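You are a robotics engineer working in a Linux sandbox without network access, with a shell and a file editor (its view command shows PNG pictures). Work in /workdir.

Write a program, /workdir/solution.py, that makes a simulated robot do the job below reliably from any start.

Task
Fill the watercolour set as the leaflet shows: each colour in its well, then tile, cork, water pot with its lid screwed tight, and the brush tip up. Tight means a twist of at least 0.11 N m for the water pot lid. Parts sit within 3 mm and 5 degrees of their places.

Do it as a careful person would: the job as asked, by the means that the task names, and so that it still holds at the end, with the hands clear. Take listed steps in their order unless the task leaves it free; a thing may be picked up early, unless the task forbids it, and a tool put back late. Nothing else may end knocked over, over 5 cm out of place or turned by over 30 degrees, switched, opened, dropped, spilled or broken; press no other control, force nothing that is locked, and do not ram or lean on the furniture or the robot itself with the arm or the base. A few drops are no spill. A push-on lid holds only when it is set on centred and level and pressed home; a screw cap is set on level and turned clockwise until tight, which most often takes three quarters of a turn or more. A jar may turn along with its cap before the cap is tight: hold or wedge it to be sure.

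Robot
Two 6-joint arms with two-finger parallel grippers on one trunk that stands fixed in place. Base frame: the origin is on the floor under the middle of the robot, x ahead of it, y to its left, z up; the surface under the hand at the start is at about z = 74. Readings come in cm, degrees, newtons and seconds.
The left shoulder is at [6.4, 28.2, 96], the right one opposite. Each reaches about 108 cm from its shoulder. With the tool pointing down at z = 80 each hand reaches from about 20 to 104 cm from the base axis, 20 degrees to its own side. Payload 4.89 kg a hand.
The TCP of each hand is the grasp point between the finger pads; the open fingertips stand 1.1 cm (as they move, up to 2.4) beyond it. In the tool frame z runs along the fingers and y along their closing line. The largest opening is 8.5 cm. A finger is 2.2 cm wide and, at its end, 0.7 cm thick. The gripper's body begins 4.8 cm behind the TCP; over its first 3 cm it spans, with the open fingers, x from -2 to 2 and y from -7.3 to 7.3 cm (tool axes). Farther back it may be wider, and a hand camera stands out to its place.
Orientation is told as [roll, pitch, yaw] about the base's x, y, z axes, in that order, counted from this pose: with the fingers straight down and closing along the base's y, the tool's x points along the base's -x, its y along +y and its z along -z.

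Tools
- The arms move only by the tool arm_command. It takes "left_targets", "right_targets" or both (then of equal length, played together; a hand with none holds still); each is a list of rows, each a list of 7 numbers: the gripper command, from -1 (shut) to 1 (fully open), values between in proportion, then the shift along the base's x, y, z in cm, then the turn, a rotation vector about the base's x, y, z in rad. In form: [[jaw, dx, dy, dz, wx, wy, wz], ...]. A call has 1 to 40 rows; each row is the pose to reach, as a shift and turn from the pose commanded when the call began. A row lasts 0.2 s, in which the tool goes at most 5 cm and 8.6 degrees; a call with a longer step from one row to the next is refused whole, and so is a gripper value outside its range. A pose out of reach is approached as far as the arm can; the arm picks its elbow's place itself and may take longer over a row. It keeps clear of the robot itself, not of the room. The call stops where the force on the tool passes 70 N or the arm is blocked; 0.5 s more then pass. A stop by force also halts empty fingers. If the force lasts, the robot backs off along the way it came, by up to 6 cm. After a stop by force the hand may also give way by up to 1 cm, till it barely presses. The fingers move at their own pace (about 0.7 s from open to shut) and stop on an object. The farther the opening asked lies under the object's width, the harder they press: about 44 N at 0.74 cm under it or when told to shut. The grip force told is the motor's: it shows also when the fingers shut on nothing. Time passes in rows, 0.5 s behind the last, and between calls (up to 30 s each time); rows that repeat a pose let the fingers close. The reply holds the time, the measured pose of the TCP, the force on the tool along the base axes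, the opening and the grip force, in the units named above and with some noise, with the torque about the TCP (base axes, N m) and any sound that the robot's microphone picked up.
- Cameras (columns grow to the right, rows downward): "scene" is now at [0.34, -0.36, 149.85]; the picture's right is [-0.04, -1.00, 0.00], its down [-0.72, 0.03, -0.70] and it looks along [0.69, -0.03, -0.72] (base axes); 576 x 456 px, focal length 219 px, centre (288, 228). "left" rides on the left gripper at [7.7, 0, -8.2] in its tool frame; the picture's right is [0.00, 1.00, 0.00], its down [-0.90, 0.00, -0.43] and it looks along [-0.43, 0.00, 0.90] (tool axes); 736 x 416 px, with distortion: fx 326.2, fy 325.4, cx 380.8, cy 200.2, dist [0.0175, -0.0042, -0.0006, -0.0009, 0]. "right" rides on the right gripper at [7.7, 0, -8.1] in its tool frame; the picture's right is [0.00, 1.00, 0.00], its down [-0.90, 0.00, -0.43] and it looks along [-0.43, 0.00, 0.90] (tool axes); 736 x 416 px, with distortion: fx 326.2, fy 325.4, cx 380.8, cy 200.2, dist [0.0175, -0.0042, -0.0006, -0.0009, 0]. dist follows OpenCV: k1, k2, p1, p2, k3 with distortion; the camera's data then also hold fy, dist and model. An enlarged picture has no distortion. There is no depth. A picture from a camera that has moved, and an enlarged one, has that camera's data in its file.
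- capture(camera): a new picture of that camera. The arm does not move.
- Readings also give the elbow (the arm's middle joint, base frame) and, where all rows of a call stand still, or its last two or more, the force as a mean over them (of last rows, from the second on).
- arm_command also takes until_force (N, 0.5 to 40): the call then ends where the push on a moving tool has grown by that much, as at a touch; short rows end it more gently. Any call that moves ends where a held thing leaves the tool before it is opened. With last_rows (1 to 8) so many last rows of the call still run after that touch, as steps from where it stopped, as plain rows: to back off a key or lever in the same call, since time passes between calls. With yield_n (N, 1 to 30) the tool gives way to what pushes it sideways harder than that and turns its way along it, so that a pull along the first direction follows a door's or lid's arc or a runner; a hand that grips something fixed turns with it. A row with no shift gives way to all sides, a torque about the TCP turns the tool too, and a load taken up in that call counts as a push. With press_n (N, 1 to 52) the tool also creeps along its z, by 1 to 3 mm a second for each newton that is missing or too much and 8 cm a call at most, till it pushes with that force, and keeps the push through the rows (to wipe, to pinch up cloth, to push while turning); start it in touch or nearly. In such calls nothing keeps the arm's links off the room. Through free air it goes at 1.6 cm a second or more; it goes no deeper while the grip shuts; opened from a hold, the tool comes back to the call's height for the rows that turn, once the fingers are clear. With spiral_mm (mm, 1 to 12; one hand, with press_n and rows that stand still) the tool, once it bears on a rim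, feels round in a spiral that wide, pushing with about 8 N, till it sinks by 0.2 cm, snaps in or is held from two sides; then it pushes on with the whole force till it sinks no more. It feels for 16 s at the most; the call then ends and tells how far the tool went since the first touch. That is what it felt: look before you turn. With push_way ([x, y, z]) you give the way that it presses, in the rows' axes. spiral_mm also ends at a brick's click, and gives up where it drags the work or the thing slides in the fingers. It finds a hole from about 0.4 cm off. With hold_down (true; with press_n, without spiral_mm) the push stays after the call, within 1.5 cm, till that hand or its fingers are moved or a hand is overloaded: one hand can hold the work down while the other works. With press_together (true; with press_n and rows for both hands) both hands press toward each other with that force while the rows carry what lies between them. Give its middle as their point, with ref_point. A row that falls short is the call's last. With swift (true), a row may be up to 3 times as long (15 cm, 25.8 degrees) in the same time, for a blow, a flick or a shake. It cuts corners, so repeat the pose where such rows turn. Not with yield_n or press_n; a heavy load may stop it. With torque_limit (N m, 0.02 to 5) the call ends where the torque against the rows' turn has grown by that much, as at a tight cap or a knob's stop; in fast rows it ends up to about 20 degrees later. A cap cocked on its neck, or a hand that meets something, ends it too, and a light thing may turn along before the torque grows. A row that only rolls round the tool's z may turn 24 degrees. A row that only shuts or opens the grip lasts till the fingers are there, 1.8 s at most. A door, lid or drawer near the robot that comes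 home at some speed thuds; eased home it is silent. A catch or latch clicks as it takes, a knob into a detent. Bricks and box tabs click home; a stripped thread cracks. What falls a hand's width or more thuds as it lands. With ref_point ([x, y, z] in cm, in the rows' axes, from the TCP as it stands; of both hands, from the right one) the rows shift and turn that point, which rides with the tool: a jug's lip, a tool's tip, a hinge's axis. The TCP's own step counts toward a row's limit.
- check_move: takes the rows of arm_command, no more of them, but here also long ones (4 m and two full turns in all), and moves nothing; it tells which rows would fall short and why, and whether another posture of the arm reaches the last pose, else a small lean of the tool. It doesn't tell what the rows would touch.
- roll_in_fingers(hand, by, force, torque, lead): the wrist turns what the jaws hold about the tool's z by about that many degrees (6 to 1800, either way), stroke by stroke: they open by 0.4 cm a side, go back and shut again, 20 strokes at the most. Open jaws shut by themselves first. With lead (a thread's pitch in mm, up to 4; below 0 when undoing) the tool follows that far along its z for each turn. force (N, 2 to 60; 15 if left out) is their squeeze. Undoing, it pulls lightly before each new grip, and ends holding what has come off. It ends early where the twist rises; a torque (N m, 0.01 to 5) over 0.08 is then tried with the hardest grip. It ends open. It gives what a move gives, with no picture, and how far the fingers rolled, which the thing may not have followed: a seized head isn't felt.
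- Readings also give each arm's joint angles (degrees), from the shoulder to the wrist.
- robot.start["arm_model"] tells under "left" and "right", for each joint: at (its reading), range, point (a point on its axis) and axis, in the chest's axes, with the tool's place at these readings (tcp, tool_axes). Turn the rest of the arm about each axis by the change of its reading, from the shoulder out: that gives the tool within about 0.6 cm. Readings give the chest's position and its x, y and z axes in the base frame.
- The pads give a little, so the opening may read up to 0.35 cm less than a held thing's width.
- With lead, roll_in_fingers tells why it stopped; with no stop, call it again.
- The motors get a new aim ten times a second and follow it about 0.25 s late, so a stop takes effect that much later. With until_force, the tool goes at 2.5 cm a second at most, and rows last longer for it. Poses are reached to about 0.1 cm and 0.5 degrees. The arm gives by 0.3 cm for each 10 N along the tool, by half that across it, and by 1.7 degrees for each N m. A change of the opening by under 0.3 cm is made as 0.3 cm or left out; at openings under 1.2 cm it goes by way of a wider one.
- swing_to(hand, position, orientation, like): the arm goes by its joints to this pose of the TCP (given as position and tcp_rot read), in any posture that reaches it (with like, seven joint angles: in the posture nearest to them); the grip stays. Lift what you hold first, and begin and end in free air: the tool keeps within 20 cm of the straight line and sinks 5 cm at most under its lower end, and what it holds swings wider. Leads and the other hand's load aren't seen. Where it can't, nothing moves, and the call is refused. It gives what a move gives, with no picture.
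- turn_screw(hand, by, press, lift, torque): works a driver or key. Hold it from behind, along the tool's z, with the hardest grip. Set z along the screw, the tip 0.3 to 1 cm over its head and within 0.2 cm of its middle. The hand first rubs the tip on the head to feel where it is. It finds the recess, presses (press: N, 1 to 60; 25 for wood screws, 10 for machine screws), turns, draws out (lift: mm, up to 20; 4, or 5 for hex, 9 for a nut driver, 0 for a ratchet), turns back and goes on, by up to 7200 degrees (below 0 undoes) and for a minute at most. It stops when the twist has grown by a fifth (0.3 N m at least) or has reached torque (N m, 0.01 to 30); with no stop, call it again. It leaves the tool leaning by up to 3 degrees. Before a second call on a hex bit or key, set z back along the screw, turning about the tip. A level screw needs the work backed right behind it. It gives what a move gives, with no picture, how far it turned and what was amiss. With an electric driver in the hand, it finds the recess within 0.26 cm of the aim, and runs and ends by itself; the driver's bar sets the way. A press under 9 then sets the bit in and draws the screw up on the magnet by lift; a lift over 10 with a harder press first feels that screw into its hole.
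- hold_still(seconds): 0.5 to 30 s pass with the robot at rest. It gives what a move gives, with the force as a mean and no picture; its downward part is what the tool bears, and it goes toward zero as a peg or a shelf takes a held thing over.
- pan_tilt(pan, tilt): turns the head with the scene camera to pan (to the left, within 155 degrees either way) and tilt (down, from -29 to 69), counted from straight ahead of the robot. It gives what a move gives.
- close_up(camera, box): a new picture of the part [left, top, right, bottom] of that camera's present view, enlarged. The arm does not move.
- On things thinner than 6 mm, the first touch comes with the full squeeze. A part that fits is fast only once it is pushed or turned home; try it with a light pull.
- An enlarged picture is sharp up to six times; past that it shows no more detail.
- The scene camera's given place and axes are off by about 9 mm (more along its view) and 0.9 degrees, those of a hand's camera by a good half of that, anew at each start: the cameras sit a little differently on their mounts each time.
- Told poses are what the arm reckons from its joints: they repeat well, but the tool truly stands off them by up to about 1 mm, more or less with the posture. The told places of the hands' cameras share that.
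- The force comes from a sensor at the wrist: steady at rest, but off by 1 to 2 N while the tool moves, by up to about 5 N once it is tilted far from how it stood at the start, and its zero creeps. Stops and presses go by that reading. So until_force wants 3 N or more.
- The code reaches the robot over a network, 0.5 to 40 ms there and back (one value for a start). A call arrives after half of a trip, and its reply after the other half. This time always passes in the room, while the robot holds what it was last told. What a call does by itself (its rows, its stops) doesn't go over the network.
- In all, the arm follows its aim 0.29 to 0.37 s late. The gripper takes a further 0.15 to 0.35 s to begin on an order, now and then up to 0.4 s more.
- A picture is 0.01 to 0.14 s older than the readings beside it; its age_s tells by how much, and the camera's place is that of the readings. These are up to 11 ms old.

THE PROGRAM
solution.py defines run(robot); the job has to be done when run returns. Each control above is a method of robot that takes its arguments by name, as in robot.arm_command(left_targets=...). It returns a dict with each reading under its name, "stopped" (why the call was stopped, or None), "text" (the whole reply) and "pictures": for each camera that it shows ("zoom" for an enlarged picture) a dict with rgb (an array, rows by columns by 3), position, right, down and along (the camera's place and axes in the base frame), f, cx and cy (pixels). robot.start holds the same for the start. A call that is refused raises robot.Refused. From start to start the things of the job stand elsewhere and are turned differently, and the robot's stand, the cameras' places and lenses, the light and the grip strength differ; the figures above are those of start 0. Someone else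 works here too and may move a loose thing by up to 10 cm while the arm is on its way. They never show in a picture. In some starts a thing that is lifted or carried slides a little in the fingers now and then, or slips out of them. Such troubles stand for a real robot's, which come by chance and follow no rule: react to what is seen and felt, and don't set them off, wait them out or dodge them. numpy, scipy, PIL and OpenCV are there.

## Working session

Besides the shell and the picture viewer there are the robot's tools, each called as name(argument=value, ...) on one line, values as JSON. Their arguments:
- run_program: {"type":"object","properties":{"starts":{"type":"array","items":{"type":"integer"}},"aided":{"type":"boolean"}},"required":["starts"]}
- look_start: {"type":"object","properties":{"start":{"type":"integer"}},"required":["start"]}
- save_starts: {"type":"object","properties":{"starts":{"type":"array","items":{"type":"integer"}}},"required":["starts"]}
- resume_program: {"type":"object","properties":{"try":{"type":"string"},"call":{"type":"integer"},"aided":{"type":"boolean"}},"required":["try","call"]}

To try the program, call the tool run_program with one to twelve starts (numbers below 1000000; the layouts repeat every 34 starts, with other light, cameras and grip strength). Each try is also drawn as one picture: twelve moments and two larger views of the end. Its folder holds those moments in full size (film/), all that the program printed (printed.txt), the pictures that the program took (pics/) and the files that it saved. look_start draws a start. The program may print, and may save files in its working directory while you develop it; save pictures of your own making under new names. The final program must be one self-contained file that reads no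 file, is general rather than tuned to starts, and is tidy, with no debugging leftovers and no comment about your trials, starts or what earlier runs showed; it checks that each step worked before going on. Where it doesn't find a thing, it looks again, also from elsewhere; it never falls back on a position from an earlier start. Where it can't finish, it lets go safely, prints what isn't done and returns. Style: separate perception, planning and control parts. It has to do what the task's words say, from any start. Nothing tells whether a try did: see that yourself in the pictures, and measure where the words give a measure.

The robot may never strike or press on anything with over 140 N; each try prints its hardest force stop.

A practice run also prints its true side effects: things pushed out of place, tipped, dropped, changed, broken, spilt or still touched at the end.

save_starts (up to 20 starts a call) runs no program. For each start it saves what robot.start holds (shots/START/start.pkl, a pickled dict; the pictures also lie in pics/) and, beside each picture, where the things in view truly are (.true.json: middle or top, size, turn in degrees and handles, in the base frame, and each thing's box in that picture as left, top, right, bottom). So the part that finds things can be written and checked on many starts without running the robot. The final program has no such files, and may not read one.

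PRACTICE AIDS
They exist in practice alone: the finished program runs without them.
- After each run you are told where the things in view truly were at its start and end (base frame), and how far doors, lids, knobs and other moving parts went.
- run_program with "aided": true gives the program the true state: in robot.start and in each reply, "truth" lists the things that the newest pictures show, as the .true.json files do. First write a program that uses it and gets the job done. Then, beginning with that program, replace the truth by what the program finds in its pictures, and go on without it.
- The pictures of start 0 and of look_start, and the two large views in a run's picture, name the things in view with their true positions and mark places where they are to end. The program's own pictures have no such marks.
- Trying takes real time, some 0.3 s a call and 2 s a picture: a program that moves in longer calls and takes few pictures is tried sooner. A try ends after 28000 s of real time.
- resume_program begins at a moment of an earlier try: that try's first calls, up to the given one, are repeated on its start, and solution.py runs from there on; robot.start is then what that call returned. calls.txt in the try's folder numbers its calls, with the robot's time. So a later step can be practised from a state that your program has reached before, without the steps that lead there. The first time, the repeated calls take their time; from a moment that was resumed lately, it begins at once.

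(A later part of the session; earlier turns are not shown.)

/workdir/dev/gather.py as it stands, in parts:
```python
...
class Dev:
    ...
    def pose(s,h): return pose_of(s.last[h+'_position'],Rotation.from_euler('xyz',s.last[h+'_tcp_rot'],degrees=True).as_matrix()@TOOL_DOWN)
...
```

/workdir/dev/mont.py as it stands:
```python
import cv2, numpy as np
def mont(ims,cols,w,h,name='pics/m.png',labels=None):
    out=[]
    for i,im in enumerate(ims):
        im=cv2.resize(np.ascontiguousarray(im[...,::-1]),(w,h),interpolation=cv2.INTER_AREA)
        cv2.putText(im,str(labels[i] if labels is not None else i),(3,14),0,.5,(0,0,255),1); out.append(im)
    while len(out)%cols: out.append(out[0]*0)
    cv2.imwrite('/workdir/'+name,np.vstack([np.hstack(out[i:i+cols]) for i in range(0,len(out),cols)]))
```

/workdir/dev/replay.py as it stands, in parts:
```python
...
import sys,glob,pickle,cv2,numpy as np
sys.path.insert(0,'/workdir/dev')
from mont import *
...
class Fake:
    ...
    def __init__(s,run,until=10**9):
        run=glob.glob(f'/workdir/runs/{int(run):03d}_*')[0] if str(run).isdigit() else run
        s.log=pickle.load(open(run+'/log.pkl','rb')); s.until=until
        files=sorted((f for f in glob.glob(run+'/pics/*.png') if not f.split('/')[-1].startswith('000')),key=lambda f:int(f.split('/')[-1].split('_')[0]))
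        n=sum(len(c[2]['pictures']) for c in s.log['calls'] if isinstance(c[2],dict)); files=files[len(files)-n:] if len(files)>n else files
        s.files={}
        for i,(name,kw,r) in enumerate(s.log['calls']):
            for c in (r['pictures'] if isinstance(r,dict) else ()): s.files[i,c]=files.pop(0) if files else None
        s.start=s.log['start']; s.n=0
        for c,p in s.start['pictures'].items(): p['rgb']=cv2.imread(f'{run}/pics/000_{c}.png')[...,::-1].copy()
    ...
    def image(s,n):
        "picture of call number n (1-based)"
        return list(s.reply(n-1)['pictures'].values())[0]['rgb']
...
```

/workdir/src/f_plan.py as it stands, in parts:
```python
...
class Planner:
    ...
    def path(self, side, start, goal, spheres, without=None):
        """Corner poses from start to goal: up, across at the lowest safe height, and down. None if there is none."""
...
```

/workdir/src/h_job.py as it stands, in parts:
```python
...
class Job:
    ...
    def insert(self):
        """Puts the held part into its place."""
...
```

run_program(starts=[34,42])

```text
start 34: the program ran to its end; ended at 862 s after 508 calls; force stops 0; side effects: none; picture: runs/010_start34/film.png
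truly, at the start (base frame, cm): pan holder middle [79.6, -7.0, 76.0], turned -90.0 degrees; yellow paint pan middle [62.3, -22.0, 74.8], turned -135.0 degrees; orange paint pan middle [70.2, 35.3, 74.8], turned 50.0 degrees; red paint pan middle [66.8, -48.8, 74.8], turned 32.0 degrees; pink paint pan middle [56.4, 3.0, 74.8], turned -101.0 degrees; purple paint pan middle [67.7, -41.3, 75.7], turned 174.0 degrees; blue paint pan middle [66.1, 18.1, 75.3], turned 124.0 degrees; teal paint pan middle [81.9, 13.5, 75.7], turned -82.0 degrees; green paint pan middle [74.8, -39.8, 75.7], turned -178.0 degrees; brown paint pan middle [80.9, 35.4, 74.8], turned -126.0 degrees; beige paint pan middle [87.3, -47.7, 75.5], turned -53.0 degrees; grey paint pan middle [92.7, -18.5, 75.7], turned 75.0 degrees; black paint pan middle [78.7, 27.1, 75.7], turned 4.0 degrees; mixing tile middle [91.8, 26.0, 75.7], turned -112.0 degrees; cork dabbing block middle [91.7, 14.6, 76.0], turned 14.0 degrees; square water pot middle [82.8, -33.2, 76.9], turned -160.0 degrees
truly, at the end (base frame, cm): pan holder middle [79.7, -6.5, 76.0], turned -91.0 degrees; yellow paint pan middle [86.3, 4.4, 77.2], turned -91.0 degrees; orange paint pan middle [86.2, 0.0, 77.2], turned 89.0 degrees; red paint pan middle [86.1, -4.4, 77.2], turned 89.0 degrees; pink paint pan middle [86.2, -8.8, 77.2], turned -91.0 degrees; purple paint pan middle [86.1, -13.2, 77.2], turned -91.0 degrees; blue paint pan middle [86.0, -17.6, 77.2], turned 90.0 degrees; teal paint pan middle [80.6, 4.4, 77.2], turned -90.0 degrees; green paint pan middle [80.6, 0.0, 77.2], turned -91.0 degrees; brown paint pan middle [80.6, -4.4, 77.2], turned -91.0 degrees; beige paint pan middle [80.6, -8.7, 77.2], turned 89.0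 degrees; grey paint pan middle [80.5, -13.1, 77.2], turned 90.0 degrees; black paint pan middle [80.4, -17.5, 77.2], turned 90.0 degrees; mixing tile middle [74.2, 1.7, 77.2], turned 89.0 degrees; cork dabbing block middle [74.1, -6.7, 77.5], turned 89.0 degrees; square water pot middle [74.1, -13.1, 78.4], turned 178.0 degrees
purple: the hand didn't arrive (stopped in row 18 (right hand): the held thing left the tool; the commanded pose is now the measured one); looking again
brown: the part doesn't sit in its place; looking again
lid: the lid doesn't go over the neck; looking again
lid: the lid doesn't go over the neck; looking again
brush: the part doesn't sit in its place; looking again
The set is filled.
real 631 cpu 63

start 42: the program ran to its end; ended at 2885 s after 2519 calls; force stops 0; side effects: none; picture: runs/010_start42/film.png
truly, at the start (base frame, cm): pan holder middle [74.6, -17.0, 76.0], turned -90.0 degrees; yellow paint pan middle [60.7, -54.0, 75.3], turned -3.0 degrees; orange paint pan middle [94.7, 11.2, 75.4], turned -145.0 degrees; red paint pan middle [75.6, -59.7, 74.8], turned -50.0 degrees; pink paint pan middle [56.3, -6.5, 74.8], turned -123.0 degrees; purple paint pan middle [55.1, -37.1, 74.8], turned -26.0 degrees; blue paint pan middle [64.9, 17.0, 75.7], turned 62.0 degrees; teal paint pan middle [91.0, 0.9, 75.7], turned 20.0 degrees; green paint pan middle [64.1, -37.7, 75.7], turned 59.0 degrees; brown paint pan middle [79.5, 9.7, 75.7], turned -101.0 degrees; beige paint pan middle [83.6, -51.3, 75.7], turned 6.0 degrees; grey paint pan middle [75.6, -37.0, 75.7], turned -91.0 degrees; black paint pan middle [67.6, 10.5, 75.7], turned -95.0 degrees; mixing tile middle [80.3, 17.9, 75.7], turned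 96.0 degrees; cork dabbing block middle [90.2, -6.2, 76.0], turned 62.0 degrees; square water pot middle [76.6, -50.4, 76.9], turned -162.0 degrees
truly, at the end (base frame, cm): pan holder middle [73.5, -16.8, 76.0], turned -90.0 degrees; yellow paint pan middle [80.0, -5.9, 77.2], turned -90.0 degrees; orange paint pan middle [103.9, 13.0, 74.8], turned -145.0 degrees; red paint pan middle [80.0, -14.7, 77.2], turned -90.0 degrees; pink paint pan middle [79.9, -19.1, 77.2], turned -90.0 degrees; purple paint pan middle [79.9, -23.4, 77.2], turned -90.0 degrees; blue paint pan middle [79.9, -27.8, 77.2], turned 90.0 degrees; teal paint pan middle [74.4, -5.8, 77.2], turned 90.0 degrees; green paint pan middle [74.4, -10.3, 77.2], turned 90.0 degrees; brown paint pan middle [74.4, -14.7, 77.2], turned 90.0 degrees; beige paint pan middle [74.3, -19.0, 77.2], turned 90.0 degrees; grey paint pan middle [74.3, -23.4, 77.2], turned -90.0 degrees; black paint pan middle [74.3, -27.8, 77.2], turned -90.0 degrees; mixing tile middle [56.2, 7.0, 78.3], turned 180.0 degrees; cork dabbing block middle [51.7, -20.9, 75.1], turned 0.0 degrees; square water pot middle [67.9, -23.4, 78.4], turned 179.0 degrees
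 where it was seen; looking again
tile: the part isn't where it was seen; looking again
tile: the part isn't in sight; looking again
tile: the part isn't where it was seen; looking again
tile: the part isn't where it was seen; looking again
tile: the part isn't in sight; looking again
tile: the part isn't where it was seen; looking again
tile: the part isn't where it was seen; looking again
tile: the part isn't in sight; looking again
cork: the part isn't where it was seen; looking again
cork: the part isn't where it was seen; looking again
cork: the part isn't where it was seen; looking again
cork: the part isn't where it was seen; looking again
cork: the part isn't where it was seen; looking again
cork: the part isn't where it was seen; looking again
cork: the part isn't where it was seen; looking again
cork: the part doesn't go into its place; looking again
cork: the part isn't where it was seen; looking again
orange: no grip on the part is free; looking again
orange: no grip on the part is free; looking again
orange: no grip on the part is free; looking again
orange: no grip on the part is free; looking again
orange: no grip on the part is free; looking again
orange: no grip on the part is free; looking again
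orange: no grip on the part is free; looking again
orange: no grip on the part is free; looking again
orange: no grip on the part is free; looking again
orange: no grip on the part is free; looking again
tile: the part isn't where it was seen; looking again
tile: the part isn't where it was seen; looking again
tile: the part isn't where it was seen; looking again
tile: the part isn't where it was seen; looking again
tile: the part isn't where it was seen; looking again
tile: the part isn't in sight; looking again
tile: the part isn't where it was seen; looking again
tile: the part isn't where it was seen; looking again
tile: the part isn't where it was measured; looking again
tile: the part isn't where it was measured; looking again
cork: the part isn't where it was seen; looking again
cork: the part isn't where it was seen; looking again
cork: the part isn't where it was seen; looking again
cork: the part isn't where it was seen; looking again
cork: the part isn't where it was seen; looking again
cork: the part isn't in sight; looking again
cork: the part isn't where it was seen; looking again
cork: the part isn't where it was seen; looking again
cork: the part isn't where it was seen; looking again
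Not done: orange, tile, cork
real 2476 cpu 503
```

```bash
cd /workdir && ls runs | tail -3
```

```text
009_start0
010_start34
010_start42
```

```bash
cd /workdir && cat > dev/n.sh <<'E'
#!/bin/bash
# n.sh RUN from to [pattern to drop]
f=$(ls -d /workdir/runs/$1*/notes.txt)
awk -F: -v a=${2:-0} -v b=${3:-99999} '$1+0>=a && $1+0<=b' $f | grep -v "text arm_command stopped in row.*force on the tool changed" | grep -Ev "${4:-XXXX}" | sed 's/; the commanded pose.*//; s/; looking again//' | cut -c1-${W:-170}
E
chmod +x dev/n.sh; dev/n.sh 010_start34 0 999 'seen|holder|last look|gripped|transfer|inspect|in hand.*\[-?0\.[0-5] -?0\.[0-5] -?0\.[0-5]mm'
```

```text
6: find_set 0.95 0.90
35: calibration [0.94 0.93 0.97 0.98 0.98 0.95 0.99 0.97 0.96 0.98 0.96]
40: colours [[0.90 0.45 0.47] [0.59 0.18 0.19]] red [3.94 14.91]
46: in hand [0.52] [0.4 0.7 0.0mm 0.1 0.0 0.1d]
51: down [0.00 -0.20 1.60] [0.1 0.6 7.5mm -0.0 -0.0 0.0d]
52:   text arm_command the right tool went since the first touch: [-0.07, -0.16, -0.54] | stopped in row 5 (right hand): it sank and bears again, or is held from two side
52: spiral [0.30 0.20 1.50] [-0.6 -0.8 2.0mm 0.1 -0.3 -0.1d]
56: seated red 0.89 0.97 [-0.4 0.7 -0.1mm -0.1 -0.0 -0.0d] [-0.2 0.2 0.5mm -0.8 -1.3 -0.7d]
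61: colours [[0.90 0.59 0.41] [0.65 0.34 0.15]] orange [7.26 16.92]
69: in hand [0.83] [0.1 0.0 2.5mm -0.0 -0.0 -0.0d]
72: down [0.60 0.30 1.10] [0.6 0.0 2.3mm -0.0 0.2 0.1d]
76: seated orange 0.99 0.99 [0.1 -0.5 0.2mm 0.0 -0.1 0.0d] [-0.4 -0.5 0.8mm 0.0 0.2 0.0d]
80: colours [[0.91 0.77 0.24] [0.97 0.84 0.26]] yellow [1.52 25.10]
91: down [-0.10 0.20 1.10] [0.4 0.0 1.5mm 0.1 -0.1 -0.2d]
95: seated yellow 0.99 0.99 [0.4 -0.3 0.3mm -0.0 -0.0 -0.2d] [-0.6 -0.5 1.7mm -0.5 1.1 -0.0d]
100: colours [[0.21 0.26 0.49] [0.38 0.47 0.80]] blue [5.28 22.33]
106: in hand [0.77] [0.3 0.9 0.0mm 0.2 0.0 -0.5d]
111: down [0.40 0.10 1.50] [0.0 -0.1 1.5mm 0.1 0.1 0.2d]
115: seated blue 0.97 0.96 [-0.1 -0.1 0.2mm 0.0 0.0 0.2d] [-1.0 0.0 1.4mm 0.7 1.2 0.2d]
119: colours [[0.62 0.50 0.78] [0.28 0.18 0.42]] purple [4.95 15.38]
125: in hand [0.80] [0.2 0.7 0.0mm 0.2 0.0 -0.1d]
126:   text arm_command stopped in row 18 (right hand): the held thing left the tool
126: PRINT purple: the hand didn't arrive (stopped in row 18 (right hand): the held thing left the tool
140: colours [[0.47 0.32 0.68] [0.39 0.24 0.60]] purple [1.96 13.44]
144: colours [[0.99 0.67 0.82] [0.88 0.47 0.66]] pink [2.72 19.57]
150: in hand [0.73] [-0.3 0.9 -0.1mm -0.2 -0.0 0.5d]
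155: down [-0.60 0.30 2.10] [0.5 0.1 2.7mm -0.1 -0.1 -0.1d]
159: seated pink 1.00 1.00 [0.5 -0.4 0.2mm 0.0 -0.0 -0.1d] [0.1 -0.5 0.8mm -0.1 0.3 0.0d]
164: colours [[0.53 0.35 0.26] [0.51 0.39 0.35]] brown [2.06 16.58]
175: down [0.70 -0.30 1.60] [0.1 -0.2 -0.3mm 0.1 0.1 -0.1d]
179: seated brown 0.00 0.00 [0.0 0.0 0.0mm 0.0 0.0 0.0d] [0.0 0.0 0.0mm 0.0 0.0 0.0d]
179: PRINT brown: the part doesn't sit in its place
192: colours [[0.55 0.37 0.30] [0.49 0.30 0.21]] brown [1.61 16.92]
196: colours [[0.50 0.73 0.46] [0.21 0.43 0.17]] green [3.93 26.82]
202: in hand [0.61] [-2.4 0.3 3.0mm -0.1 1.4 0.0d]
206: in hand [0.79] [0.7 -0.1 0.0mm 0.2 -0.1 -0.2d]
207: down [-1.40 0.40 0.20] [-0.3 0.8 1.1mm 0.1 0.1 -0.1d]
211: seated green 0.85 1.00 [0.3 0.6 0.0mm -0.0 0.0 0.1d] [0.2 0.6 -0.5mm -1.4 0.7 0.3d]
216: colours [[0.21 0.58 0.62] [0.26 0.58 0.63]] teal [1.40 30.53]
222: in hand [0.76] [-1.3 0.3 -0.0mm 0.3 -0.1 -0.4d]
224: in hand [0.81] [-0.9 0.2 -1.0mm -0.1 -5.2 0.2d]
227: down [0.40 -0.10 2.30] [0.8 0.1 7.1mm -0.0 0.1 0.0d]
228:   text arm_command the left tool went since the first touch: [0.17, 0.33, -0.47] | stopped in row 5 (left hand): it sank and bears again, or is held from two sides
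228: spiral [3.40 -1.50 2.20] [2.5 3.4 2.5mm -0.6 -0.1 0.5d]
232: seated teal 1.00 0.99 [-0.4 -0.4 0.1mm 0.1 0.0 0.6d] [-0.4 0.6 0.5mm 1.8 -0.2 0.8d]
236: colours [[0.25 0.25 0.26] [0.23 0.23 0.24]] black [0.98 16.28]
244: in hand [0.80] [1.3 -0.0 3.5mm 0.1 2.9 -0.0d]
247: down [0.80 -0.20 0.80] [0.6 0.2 0.6mm 0.2 0.3 0.2d]
251: seated black 1.00 0.99 [-0.2 -0.1 0.1mm 0.0 0.2 0.2d] [-1.3 -0.1 0.9mm 0.1 1.2 0.2d]
256: colours [[0.58 0.60 0.65] [0.47 0.48 0.53]] grey [0.78 8.22]
262: in hand [0.71] [0.1 0.7 -0.0mm -0.0 -0.0 -0.1d]
267: down [0.30 0.50 2.30] [-0.4 0.3 2.3mm -0.1 -0.3 0.0d]
271: seated grey 0.99 0.99 [0.2 0.2 0.2mm 0.0 -0.0 -0.0d] [-0.5 0.2 1.1mm 0.1 0.7 -0.0d]
275: colours [[0.86 0.75 0.59] [0.84 0.73 0.55]] beige [3.19 12.89]
281: in hand [0.59] [-0.9 0.7 -0.0mm 0.1 0.0 0.2d]
286: down [-1.00 -0.90 1.40] [0.2 -0.1 2.4mm -0.2 0.0 0.2d]
290: seated beige 0.83 0.99 [0.3 0.9 0.1mm -0.1 0.0 -0.0d] [0.3 -0.3 0.4mm -2.2 -0.2 -0.2d]
306: down [0.20 0.30 1.80] [-0.2 0.1 1.8mm -0.1 -0.1 0.1d]
310: seated tile 0.86 0.85 [-0.1 0.5 0.7mm -0.0 0.0 0.1d] [-0.1 0.6 0.8mm 0.0 0.0 0.1d]
320: in hand [0.78] [-0.8 0.4 0.1mm 0.1 0.1 0.1d]
325: down [0.00 -0.10 1.40] [0.0 0.1 -0.5mm 0.3 -0.1 0.1d]
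329: seated cork 1.00 1.00 [-0.2 -0.1 -0.4mm 0.0 0.1 0.1d] [0.1 0.0 -0.7mm 0.3 -0.4 0.1d]
340: in hand [0.82] [0.0 0.8 -0.0mm 0.0 0.1 0.3d]
345: down [0.20 -0.20 2.30] [0.1 -0.1 0.4mm 0.1 0.0 -0.1d]
349: seated pot 0.88 0.88 [-0.2 -0.5 0.2mm 0.0 0.1 -0.1d] [-0.2 -0.5 0.2mm 0.0 0.2 -0.1d]
359: in hand [0.78] [-0.3 0.6 -0.0mm -0.1 -0.1 0.0d]
361: in hand [0.87] [-0.2 0.1 -2.2mm 0.2 -3.4 0.0d]
361: pot [0.87] [-0.1 0.0 0.0mm -0.0 -0.0 0.1d]
363: pot [0.93] [0.0 -0.1 -0.0mm 0.0 0.0 0.0d]
364: down [0.20 0.60 2.20] [-0.1 0.1 10.1mm 0.0 0.1 -0.2d]
364: PRINT lid: the lid doesn't go over the neck
379: gone pan(79.27,-4.62,79.33 h10 t100) None 0.52
379: gone pan(73.49,-13.54,78.24 h87 t24) None 0.40
389: in hand [0.87] [0.1 0.8 -0.0mm 0.2 -0.0 -0.0d]
391: pot [0.90] [0.1 0.1 0.0mm 0.0 -0.0 -0.0d]
393: pot [0.92] [-0.0 -0.0 -0.0mm -0.0 -0.0 -0.1d]
394: down [-0.20 -0.20 2.00] [0.1 0.3 10.1mm 0.1 -0.2 0.1d]
394: PRINT lid: the lid doesn't go over the neck
419: in hand [0.85] [0.3 0.7 0.0mm -0.0 -0.0 0.0d]
421: pot [0.90] [0.1 0.0 0.0mm -0.0 -0.0 0.0d]
423: pot [0.90] [-0.1 -0.0 0.0mm 0.0 -0.0 0.1d]
424: down [0.00 -0.30 2.00] [0.3 -0.6 4.7mm -0.0 0.1 0.1d]
425: stroke <74.0,-13.1,82.4 h-161 z[0.0, -0.01, -1.0]> [0.30 0.10 3.90] 0.02
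426: stroke <74.1,-13.1,82.3 h84 z[-0.01, 0.01, -1.0]> [2.60 0.00 3.70] 0.02
427: stroke <74.1,-13.1,82.3 h54 z[-0.0, 0.01, -1.0]> [2.70 0.20 3.50] 0.02
431: stroke <74.1,-13.1,82.3 h-18 z[-0.0, -0.0, -1.0]> [0.40 0.10 1.30] 0.00
432: stroke <74.0,-13.1,82.2 h-133 z[0.0, 0.0, -1.0]> [-0.20 0.50 4.00] 0.01
433: stroke <74.0,-13.1,82.1 h113 z[0.0, 0.0, -1.0]> [0.10 2.70 4.10] 0.02
434:   text arm_command stopped in row 13 (right hand): the torque grew by the amount asked
435: twist 0.07 <74.1,-13.1,82.1 h77 z[0.0, -0.0, -1.0]>
436: twist 0.12 <74.1,-13.1,82.1 h76 z[0.0, -0.0, -1.0]>
437: twist 0.13 <74.1,-13.1,82.1 h75 z[0.0, -0.0, -1.0]>
438: twist 0.13 <74.1,-13.1,82.1 h74 z[0.0, -0.0, -1.0]>
439: twist 0.15 <74.1,-13.1,82.1 h73 z[0.0, -0.0, -1.0]>
440: twist 0.17 <74.1,-13.1,82.1 h72 z[0.0, -0.0, -1.0]>
441: held twist 0.16
445: seated lid 0.93 0.92 [0.1 0.3 -0.1mm -0.1 -0.0 0.0d] [0.0 0.1 -0.3mm 0.2 -0.2 -0.0d]
455: in hand [0.78] [14.0 0.1 8.0mm 0.1 11.3 0.1d]
457: in hand [0.83] [-4.6 0.1 5.6mm 0.2 -0.0 0.1d]
460: down [-3.30 -2.00 0.10] [-0.1 -0.2 12.8mm -0.1 -0.1 0.2d]
461:   text arm_command the right tool went since the first touch: [0.28, -0.02, -0.01]
461: spiral [-6.20 0.10 6.50] [2.6 -0.4 12.3mm 0.5 0.2 -0.6d]
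465: in hand [0.81] [-1.3 -0.1 1.9mm 0.0 -0.0 0.0d]
468: down [-3.40 -2.40 0.00] [0.0 -0.2 10.2mm -0.1 -0.0 -0.1d]
472: seated brush 0.59 0.76 [-0.2 -1.0 0.0mm -0.2 0.2 -0.0d] [3.0 -1.6 2.1mm 0.8 -1.0 -0.0d]
472: PRINT brush: the part doesn't sit in its place
481: gone brush(74.22,-18.84,81.58 h-31 t1) None 0.18
481: gone pan(79.26,-0.30,79.36 h-6 t99) None 0.49
491: in hand [0.90] [-0.6 1.1 -0.1mm -0.2 -0.0 -0.3d]
496: down [-4.60 -3.00 -1.30] [0.3 -0.0 0.3mm 0.1 -0.2 -0.1d]
500: seated brush 0.96 0.94 [-0.7 0.4 -0.0mm -0.0 -0.1 0.0d] [-0.6 0.3 -0.6mm -0.4 -0.3 -0.0d]
508: PRINT The set is filled.
```

```bash
cd /workdir && dev/n.sh 010_start42 0 330 'holder \[|last look|gripped|colours|seated|in hand.*\[-?0\.[0-9] -?0\.[0-9] -?0\.[0-5]mm' | awk '!/seen/ || ($1+0<40)' | head -75
```

```text
6: find_set 0.94 0.86
38: calibration [0.93 0.90 0.94 0.98 0.96 0.92 0.98 0.94 0.93 0.95 0.93]
38: seen lid(89.73,-52.92,75.55 h-23 t0) 0.98 
38: seen pan(95.18,11.36,74.88 h123 t21) 0.94 [1.02 0.69 0.35]
38: seen pot(76.67,-50.38,76.40 h-72 t1) 0.93 
38: seen pan(54.98,-37.01,74.81 h-117 t2) 0.92 [0.60 0.34 0.75]
38: seen pan(63.98,-37.63,75.72 h-31 t4) 0.92 [0.39 0.74 0.27]
38: seen pan(67.28,10.55,75.84 h175 t1) 0.92 [0.29 0.26 0.24]
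38: seen pan(90.74,0.92,75.73 h-72 t7) 0.91 [0.23 0.68 0.71]
38: seen pan(75.50,-36.94,75.65 h179 t1) 0.89 [0.68 0.66 0.70]
38: seen pan(56.28,-6.47,74.70 h-32 t2) 0.89 [1.02 0.66 0.81]
38: seen brush(90.34,-17.88,76.06 h-2 t88) 0.87 
38: seen pan(79.29,9.80,75.71 h-11 t2) 0.87 [0.62 0.36 0.23]
38: seen pan(75.65,-59.65,74.71 h-139 t5) 0.86 [0.87 0.22 0.23]
38: seen cork(90.35,-6.12,75.86 h-27 t0) 0.85 
38: seen tile(79.96,17.90,75.98 h-174 t180) 1.00 
38: seen pan(64.86,17.06,75.75 h-28 t3) 0.80 [0.31 0.43 0.83]
38: seen pan(60.61,-53.96,75.42 h90 t93) 0.94 [0.83 0.70 0.32]
38: seen pan(83.42,-51.16,75.65 h-83 t6) 0.75 [0.99 0.86 0.68]
43: inspect pan(75.65,-59.65,74.71 h-139 t5) [0.76 0.98] pan(75.70,-59.70,74.76 h-139 t1)
43: transfer red right 4.21 4.40 2.60 <75.7,-59.7,77.3 h-139 z[-0.0, 0.01, -1.0]> None
54: down [0.20 0.10 1.80] [0.7 -0.2 1.0mm 0.2 0.1 0.1d]
63: inspect pan(95.18,11.36,74.88 h123 t21) [0.87 0.90] pan(94.49,11.22,75.33 h122 t20)
63: transfer orange left 10.80 4.40 2.60 <94.5,12.4,77.7 h133 z[0.04, -0.49, -0.87]> <76.1,3.1,74.8 h-180 z[0.0, 0.0, 1.0]>
65: PRINT orange: the part isn't where it was measured
77: gone pan(94.49,11.22,75.33 h122 t20) None 0.06
81: inspect pan(103.73,13.07,74.77 h-54 t5) [0.93 0.74] pan(103.81,12.98,74.73 h-54 t1)
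81: PRINT orange: no grip on the part is free
97: inspect pan(103.81,12.98,74.73 h-54 t1) [0.92 0.70] pan(103.78,12.99,74.78 h126 t2)
97: PRINT orange: no grip on the part is free
113: inspect pan(103.78,12.99,74.78 h126 t2) [0.95 0.74] pan(103.83,12.99,74.72 h126 t1)
113: PRINT orange: no grip on the part is free
129: inspect pan(103.83,12.99,74.72 h126 t1) [0.91 0.70] pan(103.90,12.94,74.63 h126 t0)
129: PRINT orange: no grip on the part is free
145: inspect pan(103.90,12.94,74.63 h126 t0) [0.94 0.68] pan(103.80,12.99,74.74 h126 t1)
145: PRINT orange: no grip on the part is free
161: inspect pan(103.80,12.99,74.74 h126 t1) [0.85 0.65] pan(103.85,12.93,74.71 h125 t1)
161: PRINT orange: no grip on the part is free
177: inspect pan(103.85,12.93,74.71 h125 t1) [0.92 0.70] pan(103.89,12.96,74.66 h125 t1)
177: PRINT orange: no grip on the part is free
193: inspect pan(103.89,12.96,74.66 h125 t1) [0.88 0.72] pan(103.79,12.99,74.75 h126 t1)
193: PRINT orange: no grip on the part is free
209: inspect pan(103.79,12.99,74.75 h126 t1) [0.96 0.74] pan(103.79,13.01,74.75 h126 t2)
209: PRINT orange: no grip on the part is free
225: inspect pan(60.61,-53.96,75.42 h90 t93) [0.92 0.73] pan(60.75,-54.02,75.30 h-92 t90)
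225: transfer yellow right 15.51 5.80 4.00 <59.0,-54.0,76.7 h-2 z[0.62, -0.02, -0.78]> <68.1,-45.0,74.8 h90 z[0.0, 0.0, 1.0]>
231: in hand [0.94] [-2.4 -0.1 -0.0mm 0.0 0.0 -0.1d]
241: inspect pan(68.13,-44.95,75.54 h90 t0) [0.97 0.98] pan(68.20,-44.94,75.63 h-90 t1)
241: transfer yellow right 2.58 4.40 2.60 <68.2,-44.9,77.8 h90 z[-0.01, -0.0, -1.0]> None
249: in hand [0.67] [-1.1 -0.1 1.9mm -0.0 0.0 0.3d]
252: down [0.90 0.10 1.40] [0.8 0.2 1.5mm 0.1 -0.2 -0.1d]
260: inspect pan(64.86,17.06,75.75 h-28 t3) [0.87 0.98] pan(64.94,17.02,75.68 h152 t1)
260: transfer blue right 2.19 4.40 2.60 <64.9,17.0,77.8 h152 z[-0.0, -0.01, -1.0]> None
271: down [-0.20 -0.10 1.00] [0.2 -0.3 2.3mm 0.2 -0.1 -0.2d]
279: inspect pan(54.98,-37.01,74.81 h-117 t2) [0.98 0.93] pan(55.13,-37.05,74.76 h-116 t1)
279: transfer purple right 2.35 4.40 2.60 <55.2,-37.1,76.9 h-116 z[-0.02, 0.01, -1.0]> None
290: down [0.80 -0.30 0.90] [0.0 0.6 3.1mm -0.3 -0.2 -0.2d]
298: inspect pan(56.28,-6.47,74.70 h-32 t2) [0.85 0.91] pan(56.33,-6.53,74.77 h147 t1)
298: transfer pink right 2.28 4.40 2.60 <56.3,-6.6,76.9 h147 z[-0.01, 0.01, -1.0]> None
309: down [0.40 -0.40 1.40] [0.2 -0.4 2.2mm 0.0 0.2 0.1d]
318: inspect pan(79.29,9.80,75.71 h-11 t2) [0.94 0.88] pan(79.36,9.71,75.69 h-12 t2)
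318: PRINT brown: no grip on the part is free
```

```bash
cd /workdir && grep -E "tile|cork" runs/010_start42/notes.txt | head -40 | cut -c1-170
```

```text
38: seen cork(90.35,-6.12,75.86 h-27 t0) 0.85 
38: seen tile(79.96,17.90,75.98 h-174 t180) 1.00 
77: seen cork(76.96,-14.18,79.30 h178 t92) 0.74 
125: seen cork(76.26,9.61,77.22 h-5 t96) 0.67 
330: seen cork(76.17,-5.62,79.50 h-13 t89) 0.67 
694: inspect tile(79.96,17.90,75.98 h-174 t180) [0.75 0.81] tile(80.20,17.91,75.71 h-174 t180)
694: transfer tile left 110.86 6.80 5.00 <80.0,19.7,77.4 h97 z[-0.08, 0.7, -0.71]> <55.3,7.0,78.2 h90 z[1.0, 0.0, 0.0]>
709: inspect tile(56.06,7.03,78.24 h90 t90) [0.76 0.38] tile(56.11,7.02,78.33 h90 t90)
709: PRINT tile: the part isn't where it was seen; looking again
725: inspect tile(56.06,7.03,78.24 h90 t90) [0.69 0.45] tile(56.13,7.00,78.30 h90 t90)
725: PRINT tile: the part isn't where it was seen; looking again
741: inspect tile(56.06,7.03,78.24 h90 t90) [0.41 0.76] tile(56.17,7.06,78.33 h90 t90)
741: PRINT tile: the part isn't where it was seen; looking again
793: PRINT tile: the part isn't in sight; looking again
809: inspect tile(56.06,7.03,78.24 h90 t90) [0.65 0.38] tile(56.10,6.99,78.32 h90 t90)
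809: PRINT tile: the part isn't where it was seen; looking again
825: inspect tile(56.06,7.03,78.24 h90 t90) [0.37 0.71] tile(56.15,7.07,78.35 h90 t90)
825: PRINT tile: the part isn't where it was seen; looking again
875: seen cork(86.70,-14.23,76.65 h86 t21) 0.64 
877: PRINT tile: the part isn't in sight; looking again
889: gone cork(86.70,-14.23,76.65 h86 t21) None 0.54
889: seen cork(70.16,-13.88,79.44 h173 t97) 0.62 
893: inspect tile(56.06,7.03,78.24 h90 t90) [0.69 0.36] tile(56.11,7.02,78.33 h90 t90)
893: PRINT tile: the part isn't where it was seen; looking again
909: inspect tile(56.06,7.03,78.24 h90 t90) [0.48 0.59] tile(56.15,7.08,78.30 h91 t90)
909: PRINT tile: the part isn't where it was seen; looking again
921: gone cork(70.16,-13.88,79.44 h173 t97) None 0.54
921: seen cork(70.14,-13.87,79.46 h173 t97) 0.64 
925: inspect cork(90.35,-6.12,75.86 h-27 t0) [0.89 0.83] cork(90.27,-6.18,76.04 h-27 t1)
925: transfer cork right 6.37 6.80 5.00 <90.1,-6.4,78.1 h-117 z[0.06, 0.11, -0.99]> None
939: PRINT cork: the holder isn't where it was; looking again
957: gone cork(52.10,-16.97,75.04 h90 t0) None 0.39
957: gone cork(70.14,-13.87,79.46 h173 t97) None 0.42
961: inspect cork(76.96,-14.18,79.30 h178 t92) [] cork(76.96,-14.18,79.30 h178 t92)
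961: PRINT cork: the part isn't where it was seen; looking again
977: inspect cork(76.26,9.61,77.22 h-5 t96) [] cork(76.26,9.61,77.22 h-5 t96)
977: PRINT cork: the part isn't where it was seen; looking again
993: inspect cork(76.17,-5.62,79.50 h-13 t89) [] cork(76.17,-5.62,79.50 h-13 t89)
993: PRINT cork: the part isn't where it was seen; looking again
1009: inspect cork(76.96,-14.18,79.30 h178 t92) [] cork(76.96,-14.18,79.30 h178 t92)
```

```bash
cd /workdir && cat > dev/p.py <<'E'
import sys; sys.path.insert(0,'/workdir/dev')
from replay import *
F=Fake('/workdir/runs/'+sys.argv[1]); ns=list(map(int,sys.argv[2:]))
ims=[]
for n in ns:
    while not (isinstance(F.log['calls'][n-1][2],dict) and F.log['calls'][n-1][2]['pictures']): n-=1
    im=F.image(n); cv2.putText(im,str(n),(5,40),0,.8,(0,255,0),2); ims.append(im)
c=1 if len(ims)==1 else 2 if len(ims)<=4 else 3
mont(ims,c,*((736,416) if c<3 else (520,294)))
E
python3 dev/p.py 010_start42 692 694 707 709; cp pics/m.png pics/m1.png; python3 dev/p.py 010_start34 451 455 457 459 465 467 471 472 487
```

```text
(no output)
```

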